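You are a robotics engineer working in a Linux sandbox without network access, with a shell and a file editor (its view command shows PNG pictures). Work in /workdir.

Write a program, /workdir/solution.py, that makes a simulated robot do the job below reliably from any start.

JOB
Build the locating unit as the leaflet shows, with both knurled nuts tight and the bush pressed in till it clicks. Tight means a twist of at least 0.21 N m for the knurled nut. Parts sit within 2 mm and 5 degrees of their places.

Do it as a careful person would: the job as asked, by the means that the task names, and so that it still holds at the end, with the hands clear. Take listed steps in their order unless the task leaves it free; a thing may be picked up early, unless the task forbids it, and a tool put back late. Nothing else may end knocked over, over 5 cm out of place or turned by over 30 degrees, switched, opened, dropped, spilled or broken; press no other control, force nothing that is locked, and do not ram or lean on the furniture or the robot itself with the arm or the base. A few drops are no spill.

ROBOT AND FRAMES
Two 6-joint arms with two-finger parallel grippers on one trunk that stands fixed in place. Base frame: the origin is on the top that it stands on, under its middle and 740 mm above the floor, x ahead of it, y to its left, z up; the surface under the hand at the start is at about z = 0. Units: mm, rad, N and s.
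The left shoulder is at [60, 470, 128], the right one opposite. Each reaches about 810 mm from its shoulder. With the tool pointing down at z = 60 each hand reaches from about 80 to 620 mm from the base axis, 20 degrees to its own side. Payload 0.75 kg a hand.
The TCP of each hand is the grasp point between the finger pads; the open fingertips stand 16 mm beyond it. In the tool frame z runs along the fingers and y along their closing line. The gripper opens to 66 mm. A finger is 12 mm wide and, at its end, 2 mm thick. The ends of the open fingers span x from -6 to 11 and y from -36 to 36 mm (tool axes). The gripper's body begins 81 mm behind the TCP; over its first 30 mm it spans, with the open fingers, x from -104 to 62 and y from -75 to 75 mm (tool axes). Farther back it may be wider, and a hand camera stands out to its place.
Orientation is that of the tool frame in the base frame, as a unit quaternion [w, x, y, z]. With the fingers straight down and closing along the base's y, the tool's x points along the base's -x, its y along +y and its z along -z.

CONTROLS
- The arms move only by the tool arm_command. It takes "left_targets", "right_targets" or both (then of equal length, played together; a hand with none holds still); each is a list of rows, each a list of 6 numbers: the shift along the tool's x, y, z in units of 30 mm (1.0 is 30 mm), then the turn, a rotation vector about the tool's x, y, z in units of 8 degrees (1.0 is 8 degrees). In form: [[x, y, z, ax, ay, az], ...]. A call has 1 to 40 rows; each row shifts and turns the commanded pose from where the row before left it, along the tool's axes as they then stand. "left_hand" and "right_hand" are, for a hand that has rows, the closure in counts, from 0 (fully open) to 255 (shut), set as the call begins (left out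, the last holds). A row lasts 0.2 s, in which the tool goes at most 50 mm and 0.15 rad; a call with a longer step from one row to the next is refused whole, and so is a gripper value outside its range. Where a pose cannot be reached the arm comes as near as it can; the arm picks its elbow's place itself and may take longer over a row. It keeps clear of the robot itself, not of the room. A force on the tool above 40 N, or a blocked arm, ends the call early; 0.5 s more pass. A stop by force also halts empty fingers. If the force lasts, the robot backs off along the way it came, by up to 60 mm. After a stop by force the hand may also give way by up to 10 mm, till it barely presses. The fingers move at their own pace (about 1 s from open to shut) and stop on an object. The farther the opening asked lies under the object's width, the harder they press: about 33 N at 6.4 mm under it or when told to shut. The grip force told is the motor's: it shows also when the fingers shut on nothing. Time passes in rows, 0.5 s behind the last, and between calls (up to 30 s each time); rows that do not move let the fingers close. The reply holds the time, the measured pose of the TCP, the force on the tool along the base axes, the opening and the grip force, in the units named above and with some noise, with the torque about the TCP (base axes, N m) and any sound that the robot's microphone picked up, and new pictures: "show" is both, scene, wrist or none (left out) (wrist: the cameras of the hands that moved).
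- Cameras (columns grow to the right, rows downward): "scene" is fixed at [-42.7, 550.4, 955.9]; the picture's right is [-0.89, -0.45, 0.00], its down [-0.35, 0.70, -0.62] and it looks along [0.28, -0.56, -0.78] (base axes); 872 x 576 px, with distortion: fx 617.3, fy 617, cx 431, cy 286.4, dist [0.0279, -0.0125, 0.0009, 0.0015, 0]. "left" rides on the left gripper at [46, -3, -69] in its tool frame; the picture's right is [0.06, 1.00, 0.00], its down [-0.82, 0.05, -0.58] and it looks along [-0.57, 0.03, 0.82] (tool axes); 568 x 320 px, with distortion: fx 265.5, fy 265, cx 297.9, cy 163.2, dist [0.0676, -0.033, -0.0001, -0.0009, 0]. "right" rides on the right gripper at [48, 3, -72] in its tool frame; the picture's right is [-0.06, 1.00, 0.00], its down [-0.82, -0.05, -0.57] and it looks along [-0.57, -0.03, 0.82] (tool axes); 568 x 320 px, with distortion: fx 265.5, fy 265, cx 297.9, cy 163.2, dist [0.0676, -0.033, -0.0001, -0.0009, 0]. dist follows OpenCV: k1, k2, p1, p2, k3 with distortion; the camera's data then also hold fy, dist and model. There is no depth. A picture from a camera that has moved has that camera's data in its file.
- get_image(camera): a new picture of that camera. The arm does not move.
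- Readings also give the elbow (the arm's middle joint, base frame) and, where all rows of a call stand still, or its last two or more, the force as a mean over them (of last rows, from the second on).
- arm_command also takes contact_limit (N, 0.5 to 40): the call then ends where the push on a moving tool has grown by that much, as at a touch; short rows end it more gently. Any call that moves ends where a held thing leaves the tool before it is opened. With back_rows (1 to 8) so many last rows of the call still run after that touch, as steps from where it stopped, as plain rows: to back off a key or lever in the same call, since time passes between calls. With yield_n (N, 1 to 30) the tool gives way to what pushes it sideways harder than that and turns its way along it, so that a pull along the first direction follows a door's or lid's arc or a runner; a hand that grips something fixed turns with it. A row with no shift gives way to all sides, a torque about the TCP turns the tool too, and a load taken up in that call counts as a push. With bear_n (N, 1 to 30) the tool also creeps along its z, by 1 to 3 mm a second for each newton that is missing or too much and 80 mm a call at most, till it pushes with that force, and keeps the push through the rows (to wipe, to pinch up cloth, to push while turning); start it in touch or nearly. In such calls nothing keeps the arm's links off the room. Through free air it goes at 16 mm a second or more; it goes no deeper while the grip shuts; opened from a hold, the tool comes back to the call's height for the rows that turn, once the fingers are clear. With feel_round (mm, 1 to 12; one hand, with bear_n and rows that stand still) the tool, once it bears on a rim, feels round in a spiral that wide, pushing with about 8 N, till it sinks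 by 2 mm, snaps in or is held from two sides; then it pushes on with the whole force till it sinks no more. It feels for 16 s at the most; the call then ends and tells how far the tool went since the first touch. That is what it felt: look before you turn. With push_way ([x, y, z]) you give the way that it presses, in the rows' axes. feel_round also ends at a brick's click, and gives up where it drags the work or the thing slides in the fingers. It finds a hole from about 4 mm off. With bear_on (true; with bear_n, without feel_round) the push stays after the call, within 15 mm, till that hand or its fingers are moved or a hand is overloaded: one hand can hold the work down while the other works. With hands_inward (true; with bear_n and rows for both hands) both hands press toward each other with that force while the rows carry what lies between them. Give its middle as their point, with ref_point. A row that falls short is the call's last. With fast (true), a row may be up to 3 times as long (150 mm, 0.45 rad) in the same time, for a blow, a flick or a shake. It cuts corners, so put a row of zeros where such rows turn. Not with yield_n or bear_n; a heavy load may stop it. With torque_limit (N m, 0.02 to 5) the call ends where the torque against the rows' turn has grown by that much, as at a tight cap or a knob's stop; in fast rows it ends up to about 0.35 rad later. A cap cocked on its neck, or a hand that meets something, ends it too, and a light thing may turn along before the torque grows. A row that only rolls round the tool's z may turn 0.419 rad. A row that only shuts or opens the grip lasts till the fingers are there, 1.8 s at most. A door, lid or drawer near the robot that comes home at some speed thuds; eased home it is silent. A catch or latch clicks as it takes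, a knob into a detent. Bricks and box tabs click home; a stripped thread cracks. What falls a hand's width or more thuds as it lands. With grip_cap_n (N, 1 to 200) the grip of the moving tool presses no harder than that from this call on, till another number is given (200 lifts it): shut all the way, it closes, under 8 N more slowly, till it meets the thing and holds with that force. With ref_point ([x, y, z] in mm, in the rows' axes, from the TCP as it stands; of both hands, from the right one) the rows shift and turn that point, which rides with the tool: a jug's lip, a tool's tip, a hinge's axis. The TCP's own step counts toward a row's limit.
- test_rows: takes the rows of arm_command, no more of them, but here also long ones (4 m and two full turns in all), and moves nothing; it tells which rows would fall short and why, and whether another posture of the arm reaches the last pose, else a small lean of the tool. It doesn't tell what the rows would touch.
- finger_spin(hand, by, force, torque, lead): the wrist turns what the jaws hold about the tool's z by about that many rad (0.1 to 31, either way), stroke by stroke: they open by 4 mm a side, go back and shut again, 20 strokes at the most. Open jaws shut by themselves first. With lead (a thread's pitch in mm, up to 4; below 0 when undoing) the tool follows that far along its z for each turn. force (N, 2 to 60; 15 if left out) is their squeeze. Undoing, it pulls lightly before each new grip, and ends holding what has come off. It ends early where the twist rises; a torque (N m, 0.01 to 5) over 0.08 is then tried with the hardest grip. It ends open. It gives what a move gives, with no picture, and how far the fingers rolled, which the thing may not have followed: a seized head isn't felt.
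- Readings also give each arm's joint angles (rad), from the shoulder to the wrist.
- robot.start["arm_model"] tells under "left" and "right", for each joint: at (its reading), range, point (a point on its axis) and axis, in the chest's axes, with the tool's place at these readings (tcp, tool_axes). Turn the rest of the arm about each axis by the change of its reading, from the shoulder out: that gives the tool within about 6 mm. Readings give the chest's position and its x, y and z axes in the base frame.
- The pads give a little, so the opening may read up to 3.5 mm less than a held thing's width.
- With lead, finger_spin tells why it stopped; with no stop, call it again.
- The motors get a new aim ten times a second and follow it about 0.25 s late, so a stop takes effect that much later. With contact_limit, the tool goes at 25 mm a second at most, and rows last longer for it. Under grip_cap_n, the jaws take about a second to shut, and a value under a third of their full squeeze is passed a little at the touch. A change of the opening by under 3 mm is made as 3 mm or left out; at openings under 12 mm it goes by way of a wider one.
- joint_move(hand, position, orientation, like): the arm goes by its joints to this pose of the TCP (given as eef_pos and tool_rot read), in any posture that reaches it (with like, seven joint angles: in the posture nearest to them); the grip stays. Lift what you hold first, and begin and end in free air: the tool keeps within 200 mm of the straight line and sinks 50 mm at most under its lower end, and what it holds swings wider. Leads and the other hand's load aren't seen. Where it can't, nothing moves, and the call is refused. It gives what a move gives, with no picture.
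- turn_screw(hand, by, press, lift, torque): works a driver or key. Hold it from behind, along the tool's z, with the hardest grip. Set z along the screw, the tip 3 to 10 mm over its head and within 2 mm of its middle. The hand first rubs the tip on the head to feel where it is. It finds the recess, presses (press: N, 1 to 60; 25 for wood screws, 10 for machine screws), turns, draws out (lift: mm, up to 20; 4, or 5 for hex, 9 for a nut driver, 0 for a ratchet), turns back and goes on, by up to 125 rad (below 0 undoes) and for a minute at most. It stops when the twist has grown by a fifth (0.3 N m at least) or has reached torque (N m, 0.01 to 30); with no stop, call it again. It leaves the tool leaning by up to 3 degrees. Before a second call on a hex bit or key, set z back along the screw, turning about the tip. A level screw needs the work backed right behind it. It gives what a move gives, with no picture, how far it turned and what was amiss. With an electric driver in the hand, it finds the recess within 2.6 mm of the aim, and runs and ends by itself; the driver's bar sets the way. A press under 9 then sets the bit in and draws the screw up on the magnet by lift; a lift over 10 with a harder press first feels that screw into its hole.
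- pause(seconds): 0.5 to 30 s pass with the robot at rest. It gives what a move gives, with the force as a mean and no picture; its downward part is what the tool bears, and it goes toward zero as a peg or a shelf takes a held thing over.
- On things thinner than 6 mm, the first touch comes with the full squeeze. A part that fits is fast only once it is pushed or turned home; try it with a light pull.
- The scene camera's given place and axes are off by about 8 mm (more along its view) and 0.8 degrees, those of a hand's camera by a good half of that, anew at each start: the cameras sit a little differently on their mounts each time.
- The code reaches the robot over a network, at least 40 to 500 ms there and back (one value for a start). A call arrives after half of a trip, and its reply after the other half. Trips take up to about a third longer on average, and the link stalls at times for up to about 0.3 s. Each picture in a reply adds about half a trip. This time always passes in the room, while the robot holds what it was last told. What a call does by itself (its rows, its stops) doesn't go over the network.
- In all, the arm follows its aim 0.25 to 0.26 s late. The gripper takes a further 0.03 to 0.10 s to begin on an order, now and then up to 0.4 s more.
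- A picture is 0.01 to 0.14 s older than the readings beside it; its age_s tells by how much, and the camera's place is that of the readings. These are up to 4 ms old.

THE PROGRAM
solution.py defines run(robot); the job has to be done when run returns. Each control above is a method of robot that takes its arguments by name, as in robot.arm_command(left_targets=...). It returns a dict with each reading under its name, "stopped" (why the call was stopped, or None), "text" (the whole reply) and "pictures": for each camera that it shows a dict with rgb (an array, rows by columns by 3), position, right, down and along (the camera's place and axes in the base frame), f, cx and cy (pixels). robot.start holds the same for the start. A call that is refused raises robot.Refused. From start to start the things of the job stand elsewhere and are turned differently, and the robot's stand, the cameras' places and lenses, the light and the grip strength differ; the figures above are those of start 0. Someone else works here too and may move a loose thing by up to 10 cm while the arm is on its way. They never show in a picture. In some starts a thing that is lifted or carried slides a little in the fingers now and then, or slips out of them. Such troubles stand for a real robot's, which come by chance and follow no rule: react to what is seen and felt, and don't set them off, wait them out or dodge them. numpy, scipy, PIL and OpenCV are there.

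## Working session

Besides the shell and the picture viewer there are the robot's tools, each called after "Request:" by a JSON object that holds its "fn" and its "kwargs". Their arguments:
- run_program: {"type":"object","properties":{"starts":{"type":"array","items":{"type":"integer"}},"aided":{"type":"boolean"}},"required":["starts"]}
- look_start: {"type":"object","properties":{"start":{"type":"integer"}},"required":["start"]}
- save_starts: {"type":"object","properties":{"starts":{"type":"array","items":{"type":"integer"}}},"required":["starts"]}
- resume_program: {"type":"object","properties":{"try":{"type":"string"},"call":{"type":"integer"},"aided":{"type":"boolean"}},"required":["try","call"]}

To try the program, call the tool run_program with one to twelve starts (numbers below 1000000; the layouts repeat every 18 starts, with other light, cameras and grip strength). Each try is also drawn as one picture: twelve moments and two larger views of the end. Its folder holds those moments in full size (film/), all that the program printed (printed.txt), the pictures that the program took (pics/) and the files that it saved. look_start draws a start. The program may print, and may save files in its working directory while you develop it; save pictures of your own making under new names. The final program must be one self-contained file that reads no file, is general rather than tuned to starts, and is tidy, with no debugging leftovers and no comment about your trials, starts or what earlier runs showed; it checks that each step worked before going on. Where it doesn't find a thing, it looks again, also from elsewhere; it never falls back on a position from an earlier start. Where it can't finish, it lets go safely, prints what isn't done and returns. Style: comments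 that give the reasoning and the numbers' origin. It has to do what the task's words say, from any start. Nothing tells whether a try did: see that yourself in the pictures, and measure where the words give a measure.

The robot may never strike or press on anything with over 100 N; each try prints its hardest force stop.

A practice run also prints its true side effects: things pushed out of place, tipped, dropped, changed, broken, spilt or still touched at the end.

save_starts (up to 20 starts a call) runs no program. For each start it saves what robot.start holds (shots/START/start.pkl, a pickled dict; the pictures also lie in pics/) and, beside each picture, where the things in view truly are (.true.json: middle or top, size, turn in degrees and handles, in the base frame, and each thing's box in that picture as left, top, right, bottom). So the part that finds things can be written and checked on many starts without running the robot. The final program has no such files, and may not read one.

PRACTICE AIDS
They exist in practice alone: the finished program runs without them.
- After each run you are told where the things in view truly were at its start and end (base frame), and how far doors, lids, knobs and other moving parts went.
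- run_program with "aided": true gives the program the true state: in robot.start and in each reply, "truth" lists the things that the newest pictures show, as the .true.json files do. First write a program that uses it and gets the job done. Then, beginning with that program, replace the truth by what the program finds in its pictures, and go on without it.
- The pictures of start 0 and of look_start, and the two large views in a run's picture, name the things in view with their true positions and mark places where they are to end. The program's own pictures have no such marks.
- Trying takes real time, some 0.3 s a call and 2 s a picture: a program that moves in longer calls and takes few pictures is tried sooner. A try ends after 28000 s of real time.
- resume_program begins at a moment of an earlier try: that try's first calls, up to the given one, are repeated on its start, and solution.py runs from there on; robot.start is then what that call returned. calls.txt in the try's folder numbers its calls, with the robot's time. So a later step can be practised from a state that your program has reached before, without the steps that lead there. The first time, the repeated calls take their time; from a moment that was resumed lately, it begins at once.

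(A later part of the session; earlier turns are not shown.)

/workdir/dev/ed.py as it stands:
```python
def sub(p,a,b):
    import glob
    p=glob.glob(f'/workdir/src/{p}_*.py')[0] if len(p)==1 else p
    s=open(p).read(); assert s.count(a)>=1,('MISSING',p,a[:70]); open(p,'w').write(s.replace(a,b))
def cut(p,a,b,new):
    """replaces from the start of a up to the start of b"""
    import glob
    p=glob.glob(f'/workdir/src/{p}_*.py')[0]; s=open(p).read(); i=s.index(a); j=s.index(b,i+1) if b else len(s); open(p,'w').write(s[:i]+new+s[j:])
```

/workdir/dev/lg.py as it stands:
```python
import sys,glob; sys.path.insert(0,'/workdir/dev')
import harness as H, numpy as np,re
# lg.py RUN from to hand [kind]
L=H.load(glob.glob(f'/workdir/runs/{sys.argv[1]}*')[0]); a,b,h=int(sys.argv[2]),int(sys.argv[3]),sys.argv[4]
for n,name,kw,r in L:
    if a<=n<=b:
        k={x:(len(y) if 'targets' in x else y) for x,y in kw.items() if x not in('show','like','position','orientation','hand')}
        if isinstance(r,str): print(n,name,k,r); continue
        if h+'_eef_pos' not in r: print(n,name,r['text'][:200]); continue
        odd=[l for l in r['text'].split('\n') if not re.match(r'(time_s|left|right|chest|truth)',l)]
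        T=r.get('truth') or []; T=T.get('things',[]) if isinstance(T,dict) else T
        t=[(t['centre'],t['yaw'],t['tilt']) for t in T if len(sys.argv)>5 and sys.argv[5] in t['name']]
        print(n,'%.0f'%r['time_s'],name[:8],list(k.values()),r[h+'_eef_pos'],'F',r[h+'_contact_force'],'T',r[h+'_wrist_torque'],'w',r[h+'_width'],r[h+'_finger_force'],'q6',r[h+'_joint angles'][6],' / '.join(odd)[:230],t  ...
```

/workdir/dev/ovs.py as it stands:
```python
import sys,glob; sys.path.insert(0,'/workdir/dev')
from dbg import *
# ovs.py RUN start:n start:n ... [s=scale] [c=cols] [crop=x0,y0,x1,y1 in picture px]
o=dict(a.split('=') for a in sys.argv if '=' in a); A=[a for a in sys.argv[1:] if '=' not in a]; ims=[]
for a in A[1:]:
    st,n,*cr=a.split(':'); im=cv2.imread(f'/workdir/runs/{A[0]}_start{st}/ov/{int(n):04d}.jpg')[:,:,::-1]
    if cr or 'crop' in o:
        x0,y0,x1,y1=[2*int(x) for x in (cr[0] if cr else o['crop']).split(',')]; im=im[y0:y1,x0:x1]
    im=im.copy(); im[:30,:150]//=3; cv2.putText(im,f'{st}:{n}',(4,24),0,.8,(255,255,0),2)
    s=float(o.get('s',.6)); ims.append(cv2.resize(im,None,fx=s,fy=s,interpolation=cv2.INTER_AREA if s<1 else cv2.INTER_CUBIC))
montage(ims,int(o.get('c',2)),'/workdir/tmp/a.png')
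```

View /workdir/tmp/a.png

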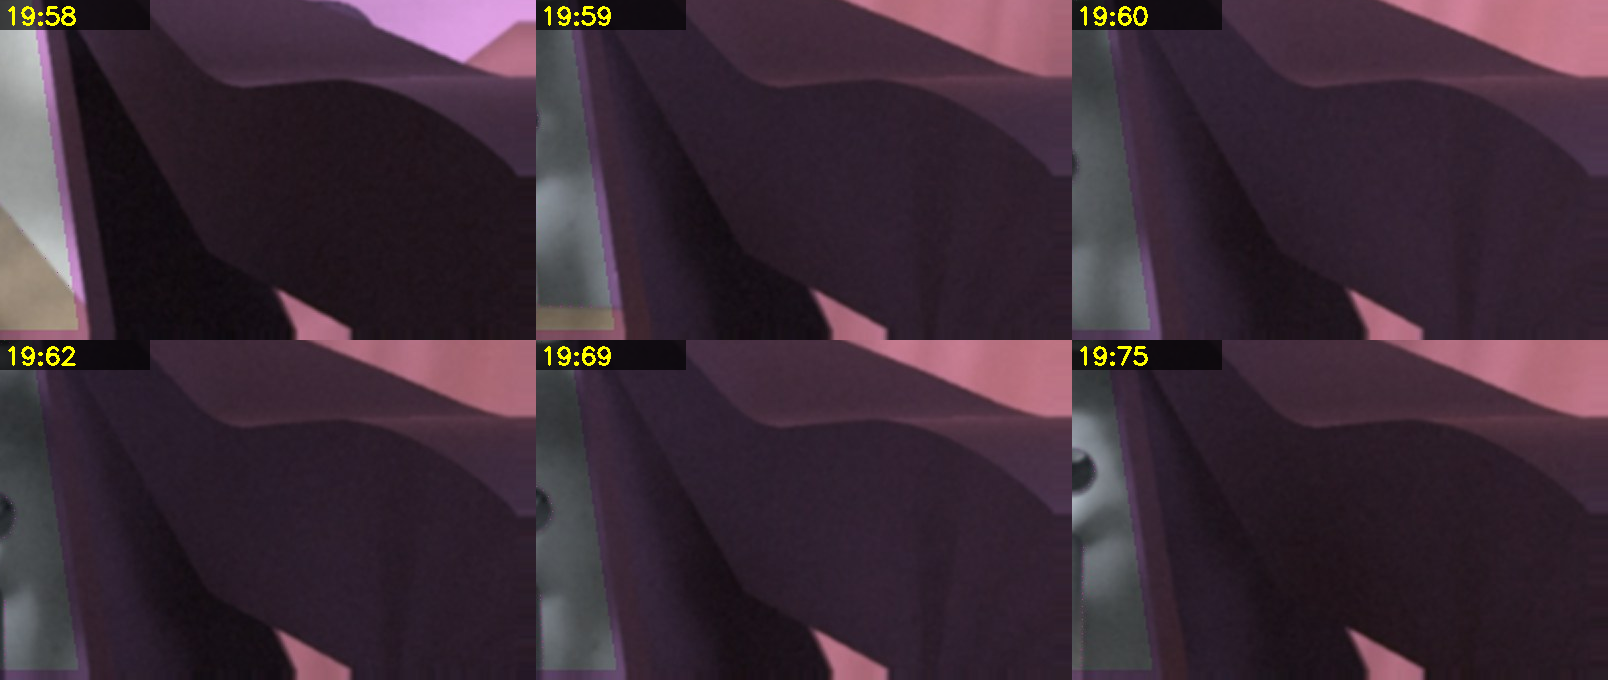

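```bash
cd /workdir; export OMP_NUM_THREADS=1 OPENBLAS_NUM_THREADS=1; export PYTHONPATH=$PYTHONPATH:/workdir/dev; python dev/ovs.py 017 19:58 19:59 19:60 19:62 23:63 23:64 23:65 23:71 24:64 24:65 24:70 24:80 27:78 27:79 27:99 27:100 crop=210,60,370,230 s=1.2 c=4
```

```text
[ WARN:0@0.115] global loadsave.cpp:275 findDecoder imread_('/workdir/runs/017_start27/ov/0078.jpg'): can't open/read file: check file path/integrity
Traceback (most recent call last):
  File "/workdir/dev/ovs.py", line 6, in <module>
    st,n,*cr=a.split(':'); im=cv2.imread(f'/workdir/runs/{A[0]}_start{st}/ov/{int(n):04d}.jpg')[:,:,::-1]
                              ~~~~~~~~~~~~~~~~~~~~~~~~~~~~~~~~~~~~~~~~~~~~~~~~~~~~~~~~~~~~~~~~~^^^^^^^^^^
TypeError: 'NoneType' object is not subscriptable
```

View /workdir/tmp/a.png

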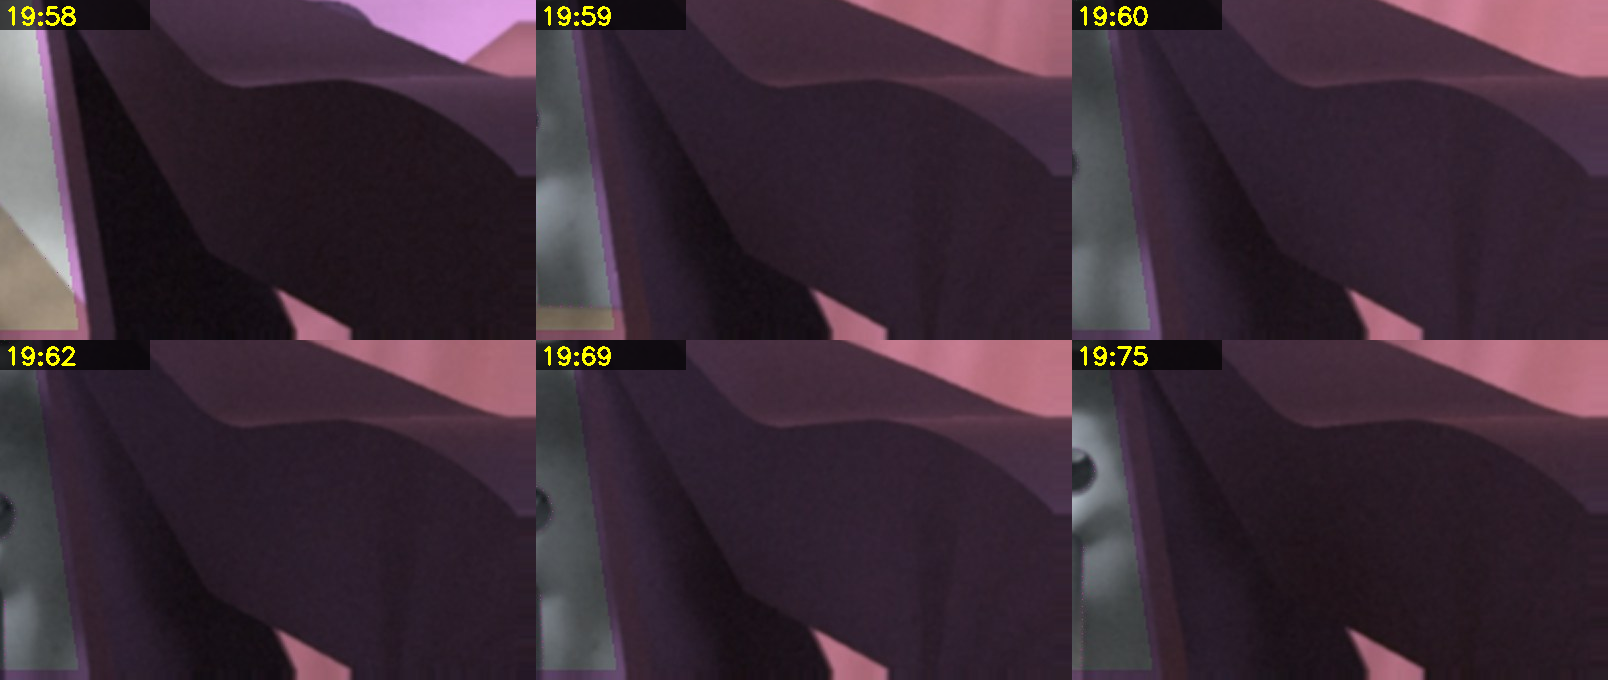

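```bash
cd /workdir; cat src/c_vision.py
```

```text
# ---------------------------------------------------------------------------------------------- pictures

# Ranges of log(red / green), log(blue / green) and log(green), each less that of the wooden top in the same
# camera, which takes out the light and the colour cast. They were read off the things in many pictures.
COLOURS = {
    'wood': ((-0.05, 0.07), (-0.1, 0.06), (-0.6, 0.4)),
    'white': ((-0.26, -0.12), (0.17, 0.36), (-0.25, 1.0)),
    'steel': ((-0.3, -0.12), (0.19, 0.45), (-0.5, 1.0)),
    'polished': ((-0.3, 0.02), (0.0, 0.45), (-0.8, 0.8)),
    'black': ((-0.32, -0.08), (0.17, 0.5), (-2.5, -0.15)),
    'yellow': ((-0.26, 0.1), (-2.0, -0.32), (-0.8, 0.8)),
    'brass': ((-0.2, 0.1), (-2.0, 0.3), (-0.8, 0.9)),
    'orange': ((0.2, 0.8), (-1.0, 0.05), (-1.0, 0.5)),
    'red': ((0.38, 1.5), (0.17, 0.5), (-1.3, 0.3)),
    'green': ((-1.8, -0.65), (-0.4, 0.25), (-0.6, 0.6)),
    'blue': ((-1.5, -0.48), (0.65, 1.4), (-1.2, 0.4)),
}
MIRRORS = ('steel', 'polished')    # these take on the colour of what is next to them


def sample(image, pixels, how=cv2.INTER_LINEAR):
    pixels = pixels.astype(np.float32)
    return cv2.remap(image, pixels[..., 0], pixels[..., 1], how)


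class View:
    """A picture freed of its distortion. Poses are given in the camera's frame."""

    def __init__(self, picture, camera):
        self.camera = camera
        self.focal, self.centre = np.array([picture['f'], picture['fy']]), np.array([picture['cx'], picture['cy']])
        matrix = np.array([[self.focal[0], 0, self.centre[0]], [0, self.focal[1], self.centre[1]], [0, 0, 1]])
        height, width = picture['rgb'].shape[:2]
        u, v = cv2.initUndistortRectifyMap(matrix, np.array(picture['dist'], float), None, matrix, (width, height), cv2.CV_32F)
        straight = cv2.remap(picture['rgb'].astype(np.float32), u, v, cv2.INTER_CUBIC, borderMode=cv2.BORDER_REPLICATE)
        self.image = np.maximum(cv2.GaussianBlur(straight, (0, 0), 0.7), 0)
        self.valid = ((u > 2) & (u < width - 3) & (v > 2) & (v < height - 3)).astype(np.uint8)
        self.valid[[0, -1]] = self.valid[:, [0, -1]] = 0
        self.frame = self.valid.copy()
        # Slopes are taken as a share of the brightness around, so that an edge in the shade counts as well.
        self.brightness = cv2.GaussianBlur(self.image.mean(2), (0, 0), 4) + 40
        self.slopes = [cv2.Sobel(self.image, -1, i, 1 - i, scale=1 / 8) for i in (1, 0)]
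        self.wood = np.zeros(3)
        self.likeness = {}

    def project(self, points):
        return points[..., :2] / np.maximum(points[..., 2:], 1) * self.focal + self.centre

    def shows(self, points):
        pixels = np.clip(self.project(points).round(), 0, np.array(self.valid.shape[::-1]) - 1).astype(int)
        return (self.valid[pixels[..., 1], pixels[..., 0]] > 0) & (points[..., 2] > 20)

    def normals(self, points, tangents):
        along = unit(self.project(points + 0.1 * tangents) - self.project(points))
        return np.c_[-along[:, 1], along[:, 0]]

    def with_fingers(self):
        self.valid = self.frame.copy()
        return self

    def mask_fingers(self, tool, width):
        self.with_fingers()
        self.likeness = {}
        self.__dict__.pop('ridges', None)
        for side in (-1, 1):
            corners = self.project(apply(tool, finger_outline(width, side)))
            # Behind its tapered end a finger widens and fills the picture's lower corner.
            back = corners[0] + 0.15 * (corners[0] - corners[1])
            beyond = [corners[-1] + 3 * (corners[-1] - corners[-2]), (back[0] + side * 900, 2000), back + (side * 900, -150), back]
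            polygon = [np.vstack([corners, beyond]).round().astype(np.int32)]
            cv2.fillPoly(self.valid, polygon, 0)
            cv2.polylines(self.valid, polygon, True, 0, 7)

    @cached_property
    def tints(self):
        red, green, blue = np.log(self.image + 10).transpose(2, 0, 1)
        return np.dstack([red - green, blue - green, green])

    def like(self, colour):
        """How well each pixel fits a colour, from 0 to 1."""
        if colour not in self.likeness:
            low, high = np.array(COLOURS[colour]).T + self.wood
            outside = np.maximum(np.maximum(low - self.tints, self.tints - high), 0) / (0.06, 0.08, 0.15)
            self.likeness[colour] = (np.exp(-0.5 * (outside ** 2).sum(2)) * self.valid).astype(np.float32)
        return self.likeness[colour]

    @staticmethod
    def strength(contrast):
        """Grain and noise stay under about 1.5 % of the brightness a pixel; 5 % is a clear edge."""
        return np.clip((contrast - 0.015) / 0.035, 0, 1)

    @cached_property
    def ridges(self):
        """Thin edges as vectors at twice their angle, so that clutter of all directions sums to nothing."""
        across, down = self.slopes
        double = np.dstack([(across ** 2 - down ** 2).sum(2), 2 * (across * down).sum(2)])
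        size = np.sqrt(np.linalg.norm(double, axis=2))
        angle = 0.5 * np.arctan2(double[..., 1], double[..., 0])
        grid, step = np.dstack(np.indices(size.shape)[::-1]), np.dstack([np.cos(angle), np.sin(angle)])
        crest = (size >= sample(size, grid + step)) & (size > sample(size, grid - step))
        return (unit(double) * (self.strength(size / self.brightness) * crest * self.valid)[..., None]).astype(np.float32)

    def crossings(self, pixels, normals, reach, contrast):
        """The edges met along each normal: their offsets in pixels and their strengths."""
        offsets = np.arange(-reach, reach + 0.1, 0.5)
        path = pixels[:, None] + offsets[:, None] * normals[:, None]
        across, down = (sample(slope, path, cv2.INTER_CUBIC) for slope in self.slopes)
        nx, ny = normals.T[:, :, None, None]
        size, skew = np.linalg.norm(across * nx + down * ny, axis=2), np.linalg.norm(across * ny - down * nx, axis=2)
        before, here, after = size[:, :-2], size[:, 1:-1], size[:, 2:]
        crest = (here > before) & (here >= after) & (here > 1.6 * skew[:, 1:-1])
        crest &= sample(self.valid, path[:, 1:-1], cv2.INTER_NEAREST) > 0
        peak = np.clip(0.25 * (before - after) / np.minimum(before - 2 * here + after, -1e-6), -0.5, 0.5)
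        return offsets[1:-1] + peak, crest * self.strength(here / contrast / np.maximum(sample(self.brightness, path[:, 1:-1]), 40))


class Match:
    """A shape fitted to the edges in a view.

    It starts from one pose and is held near the expected one by that pose's covariance. The outcome: pose,
    information (what the picture alone tells about it), seen (the share of its edges in sight), quality (the
    share of those that were found), rims (the same without the flanks, which fit as well when the thing slides
    along them) and colour (how well its skin has the right one).
    """

    def __init__(self, view, shape, start, expected, covariance, others, reach):
        self.view, self.shape, self.pose = view, shape, start
        self.seen = self.quality = self.rims = self.colour = self.strain = 0.0
        firmness = np.linalg.inv(covariance)
        # Each sample is drawn to the edges near it; "near" narrows from the reach down to under a pixel.
        for widths in np.geomspace(reach / 2, 0.7, 12).reshape(4, 3):
            samples = shape.edges(inverse(self.pose)[:3, 3])
            in_sight = self._in_sight(samples[:, :3], others)
            self.seen, samples = in_sight.sum() / max(len(samples), 1), samples[in_sight]
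            if len(samples) < 12:
                self.seen = 0.0
                return
            points, rotation = apply(self.pose, samples[:, :3]), self.pose[:3, :3]
            pixels, normals = view.project(points), view.normals(points, samples[:, 3:6] @ rotation.T)
            pull = normals * view.focal / points[:, 2:]
            pull = np.c_[pull, -(pull * points[:, :2]).sum(1) / points[:, 2]] @ rotation
            jacobian = np.c_[pull, np.cross(samples[:, :3], pull)]
            offsets, strengths = view.crossings(pixels, normals, np.ceil(2 * widths[0]) + 1, shape.contrast)
            # Neighbouring samples err alike, so all together count as 40 at most, of half a pixel each.
            trust = min(1, 40 / len(samples), len(np.unique(pixels // 3, axis=0)) / len(samples)) / 0.5 ** 2
            step, strain = np.zeros(6), between(expected, self.pose)
            for width in np.repeat(widths, 2):
                near = strengths * np.exp(-0.5 * ((offsets - (jacobian @ step)[:, None]) / width) ** 2)
                total = near.sum(1) + 1e-9
                weighted = jacobian.T * (trust * total / (total + 0.25))
                self.information, pull = weighted @ jacobian, weighted @ ((near * offsets).sum(1) / total)
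                step = np.linalg.solve(self.information + firmness, pull - firmness @ strain)
            self.pose, self.pull = moved(self.pose, step), pull - self.information @ step
        found = (strengths * (abs(offsets - (jacobian @ step)[:, None]) < 1.0)).max(1)
        self.quality, self.rims = found.mean(), found @ samples[:, 6] / max(samples[:, 6].sum(), 1)
        self.strain = np.sqrt((strain + step) @ firmness @ (strain + step))
        self.colour = self._likeness(shape.skin, others, 1) * (1 - self._likeness(shape.beside, others, 0))

    def _likeness(self, points, others, unseen):
        points = points[~self.shape.body.hide(points, inverse(self.pose)[:3, 3])]
        points = apply(self.pose, points[self._in_sight(points, others)])
        return sample(self.view.like(self.shape.colour), self.view.project(points)[None]).mean() if len(points) else unseen

    @property
    def merit(self):
        return (self.quality + self.rims) / 2 * (0.5 + 0.5 * self.colour) * min(1, 0.5 + self.seen) - 0.01 * self.strain

    @property
    def convincing(self):
        return self.seen > 0.15 and self.quality > 0.5 and self.strain < 6 and (self.colour > 0.4 or self.shape.colour in MIRRORS)

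    def _in_sight(self, points, others):
        points = apply(self.pose, points)
        return self.view.shows(points) & ~others.hide(points, np.zeros(3))


def best_shifts(view, shape, starts, plane, radius):
    """Slides each start pose over a disc in a plane (two unit vectors); gives (score, pose), the best first."""
    pixel = max(starts[0][2, 3], 50) / view.focal[0]
    blur = float(np.clip(radius / pixel / 8, 1.5, 5).round(0))
    key = ('ridges', blur)
    if key not in view.likeness:
        view.likeness[key] = cv2.GaussianBlur(view.ridges, (0, 0), blur) * np.float32(2.5 * blur)
    steps = np.arange(-radius, radius + 1e-6, radius / np.ceil(radius / (1.4 * blur * pixel)))
    shifts = np.array([(a, b) for a in steps for b in steps if np.hypot(a, b) <= radius + 1e-6]) @ plane
    found = []
    for start in starts:
        eye = inverse(start)[:3, 3]
        samples = shape.edges(eye)
        samples = samples[::len(samples) // 130 + 1]
        points = apply(start, samples[:, :3])
        nx, ny = view.normals(points, samples[:, 3:6] @ start[:3, :3].T).T
        ridges = sample(view.likeness[key], view.project(points + shifts[:, None]))
        scores = np.minimum(ridges[..., 0] * (nx * nx - ny * ny) + ridges[..., 1] * 2 * nx * ny, 1).mean(1)
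        skin = apply(start, shape.skin[~shape.body.hide(shape.skin, eye)])
        if len(skin):
            scores *= 0.2 + sample(view.like(shape.colour), view.project(skin + shifts[:, None])).mean(1)
        if len(shape.beside):
            scores *= 1 - sample(view.like(shape.colour), view.project(apply(start, shape.beside) + shifts[:, None])).mean(1)
        found.append((scores.max(), pose(shifts[scores.argmax()]) @ start))
    return sorted(found, key=lambda entry: -entry[0])
```

```bash
cd /workdir; export OMP_NUM_THREADS=1 OPENBLAS_NUM_THREADS=1; export PYTHONPATH=$PYTHONPATH:/workdir/dev; python - <<'E'
from ed import sub
sub('/workdir/dev/ovs.py',"st,n,*cr=a.split(':'); im=","st,n,*cr=a.split(':'); n=min((int(f[-8:-4]) for f in glob.glob(f'/workdir/runs/{A[0]}_start{st}/ov/*.jpg')),key=lambda k:abs(k-int(n)+.1)); im=")
E
python dev/ovs.py 017 19:58 19:59 19:60 19:62 23:63 23:64 23:65 23:71 24:64 24:65 24:70 24:87 27:75 27:79 27:99 27:100 crop=220,70,360,210 s=1.3 c=4
```

```text
(no output)
```

View /workdir/tmp/a.png

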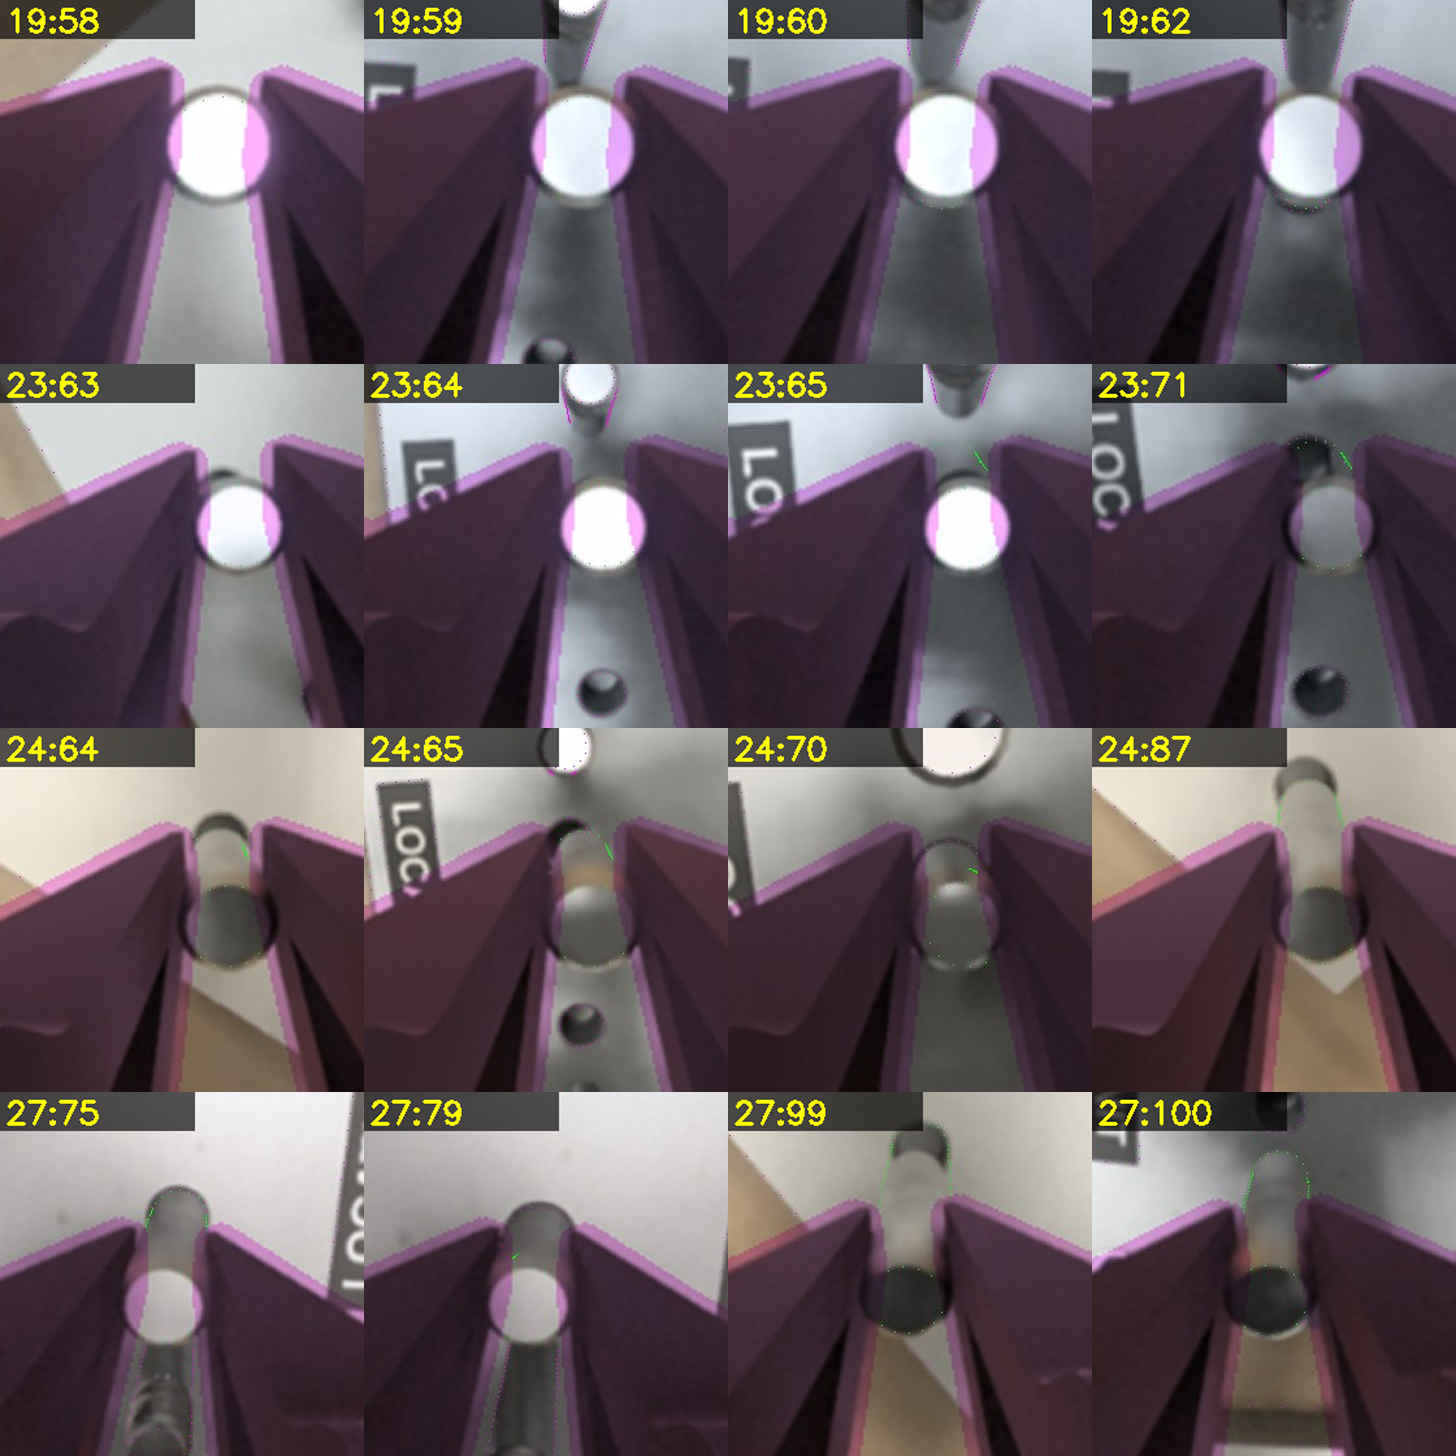

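```bash
cd /workdir; export OMP_NUM_THREADS=1 OPENBLAS_NUM_THREADS=1; export PYTHONPATH=$PYTHONPATH:/workdir/dev; sed -n '/^\[390 /,/^\[408 /p' runs/017_start24/verbose.txt | cut -c1-120; python dev/lg.py 017_start24 399 406 right "bullet" | sed 's/ T .*q6/ /' | cut -c1-170; sed -n '/^\[476 /,/^\[502 /p' runs/017_start27/verbose.txt | cut -c1-120; python dev/lg.py 017_start27 485 496 left "bullet" | sed 's/ T .*q6/ /'| cut -c1-170;  python dev/ovs.py 017 24:398 24:400 24:401 24:407 27:431 27:433 27:439 27:484 27:486 27:487 27:493 27:500 crop=200,20,380,220 s=1.0 c=4
```

```text
[390 1059s]     seated at [ 0.75 -0.14  1.92] [ 1.7 -0.7  0. ]
[390 1059s]    TRUTH ring ([340.0, 50.0, 86.0], 61.0, 0, [80.0, 92.0]) seat [337.8  51.3  79.7]
[390 1059s] == checkpoint pin
[390 1059s]   pin: right arm, lean -20, cost 2.1, shift 0.0 
[400 1092s]     over the seat, off by [ 0.57 -0.07 -0.18] mm [-0.24 -0.06 -0.06] deg
[401 1094s]     lowered to 87.0, lag 6.06, off [-1.17  0.28] [15.5, 21.5, 5.5]
[402 1097s]     wiggled, lag 6.09
[403 1100s]     wiggled, lag 6.09
[404 1101s]     end: part at [-0.36  0.99 28.53  0.01  0.01 -0.  ]
[406 1106s]     over the seat, off by [-0.42 -0.53  4.53] mm [ 0.02  0.07 -0.08] deg
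[407 1108s]     lowered to 87.0, lag 5.97, off [-1.8  -0.16] [14.2, 19.8, 7.2]
[408 1110s]     wiggled, lag 6.39
399 1089 arm_comm [35] [342.3, 41.5, 180.9] F [4.1, 6.3, -5.3]  2.545  [([341.0, 48.0, 160.0], 59.0, 3)]
400 1092 arm_comm [11] [339.9, 44.3, 152.6] F [16.1, 23.7, 2.8]  2.529  [([338.0, 51.0, 132.0], 58.0, 3)]
401 1094 arm_comm [5] [340.0, 45.6, 149.1] F [15.5, 21.5, 5.5]  2.52  [([338.0, 52.0, 129.0], 58.0, 3)]
402 1097 arm_comm [11] [339.6, 45.2, 149.1] F [7.9, 11.8, 0.5]  2.517  [([338.0, 52.0, 129.0], 58.0, 3)]
403 1100 arm_comm [11] [340.6, 44.5, 149.1] F [7.2, 10.0, -1.5]  2.519  [([339.0, 51.0, 129.0], 58.0, 3)]
404 1101 arm_comm [2] [340.3, 44.6, 149.2] F [6.6, 9.5, -1.3]  2.519  [([339.0, 51.0, 129.0], 58.0, 3)]
405 1103 arm_comm [7] [338.8, 44.8, 167.3] F [-5.6, -8.2, -9.5]  2.538  [([337.0, 51.0, 147.0], 58.0, 3)]
406 1106 arm_comm [11] [339.1, 45.2, 157.2] F [13.6, 20.9, 3.6]  2.532  [([337.0, 52.0, 137.0], 58.0, 3)]
[476 1396s]   pin: left arm, lean 0, cost 0.7, shift 0.0 
[487 1430s]     over the seat, off by [2.87 0.06 0.54] mm [-0.23  0.    0.03] deg
[488 1433s]     over the seat, off by [1.42 0.5  4.17] mm [ 0.23 -0.77 -0.13] deg
[489 1436s]     over the seat, off by [ 0.47 -0.4   1.86] mm [-0.23 -0.17 -0.11] deg
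[490 1438s]     lowered to 87.0, lag 5.47, off [2.84 0.3 ] [3.1, -7.2, 17.4]
[491 1441s]     wiggled, lag 5.54
[492 1444s]     wiggled, lag 5.58
[493 1445s]     SLID [-0.28  0.04  0.91 -0.01  0.08  0.  ] rims 0.20 -> 0.76
[493 1445s]     end: part at [-0.71 -0.56 29.14 -0.01  0.06  0.01]
[495 1450s]     over the seat, off by [-0.66 -0.54 -1.83] mm [ 0.11  0.27 -0.01] deg
[496 1454s]     over the seat, off by [ 0.88 -0.02 -0.94] mm [ 0.11 -0.01 -0.13] deg
[497 1456s]     lowered to 87.0, lag 5.73, off [3.52 0.15] [2.8, -6.5, 15.7]
[498 1459s]     wiggled, lag 5.75
[499 1462s]     wiggled, lag 6.06
[500 1463s]     SLID [ 0.23 -0.    0.16 -0.    0.1   0.  ] rims 0.18 -> 0.84
[500 1463s]     end: part at [-2.55 -0.46 28.86 -0.01  0.08 -0.  ]
[502 1469s]     over the seat, off by [-1.34  0.59  0.44] mm [-0.17  0.27  0.09] deg
485 1424 arm_comm [5] [315.1, 86.8, 100.5] F [0.3, -0.5, -7.8]  -0.073  [([311.0, 86.0, 82.0], -170.0, 1)]
486 1427 arm_comm [8] [198.8, 94.6, 184.1] F [3.9, -10.6, -1.3]  -0.007  [([192.0, 94.0, 165.0], -180.0, 1)]
487 1430 arm_comm [11] [197.0, 97.5, 151.9] F [2.1, -5.4, 2.5]  -0.021  [([191.0, 97.0, 133.0], 180.0, 1)]
488 1433 arm_comm [10] [196.3, 99.6, 155.6] F [-0.7, -1.2, 2.7]  -0.019  [([190.0, 98.0, 136.0], 179.0, 0)]
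489 1436 arm_comm [10] [195.9, 99.7, 153.1] F [0.9, -0.5, 3.2]  -0.021  [([190.0, 99.0, 134.0], 180.0, 0)]
490 1438 arm_comm [5] [196.9, 98.2, 147.3] F [3.1, -7.2, 17.4]  -0.021  [([191.0, 98.0, 129.0], 180.0, 4)]
491 1441 arm_comm [11] [196.5, 98.7, 147.4] F [5.7, -12.7, 6.0]  -0.014  [([190.0, 98.0, 129.0], -180.0, 4)]
492 1444 arm_comm [11] [196.5, 98.2, 147.4] F [5.0, -12.3, 4.9]  -0.012  [([190.0, 98.0, 129.0], -179.0, 4)]
493 1445 arm_comm [2] [196.4, 98.3, 147.4] F [5.2, -11.1, 4.1]  -0.012  [([190.0, 98.0, 129.0], -179.0, 4)]
494 1448 arm_comm [9] [194.4, 100.1, 154.9] F [4.6, -10.8, -0.6]  -0.002  [([189.0, 99.0, 136.0], -179.0, 2)]
495 1450 arm_comm [10] [194.5, 100.5, 148.9] F [-0.4, -2.1, 3.0]  -0.003  [([189.0, 99.0, 130.0], -180.0, 1)]
496 1454 arm_comm [12] [195.3, 99.5, 149.8] F [0.4, -1.6, 3.2]  -0.005  [([190.0, 98.0, 131.0], -180.0, 1)]
```

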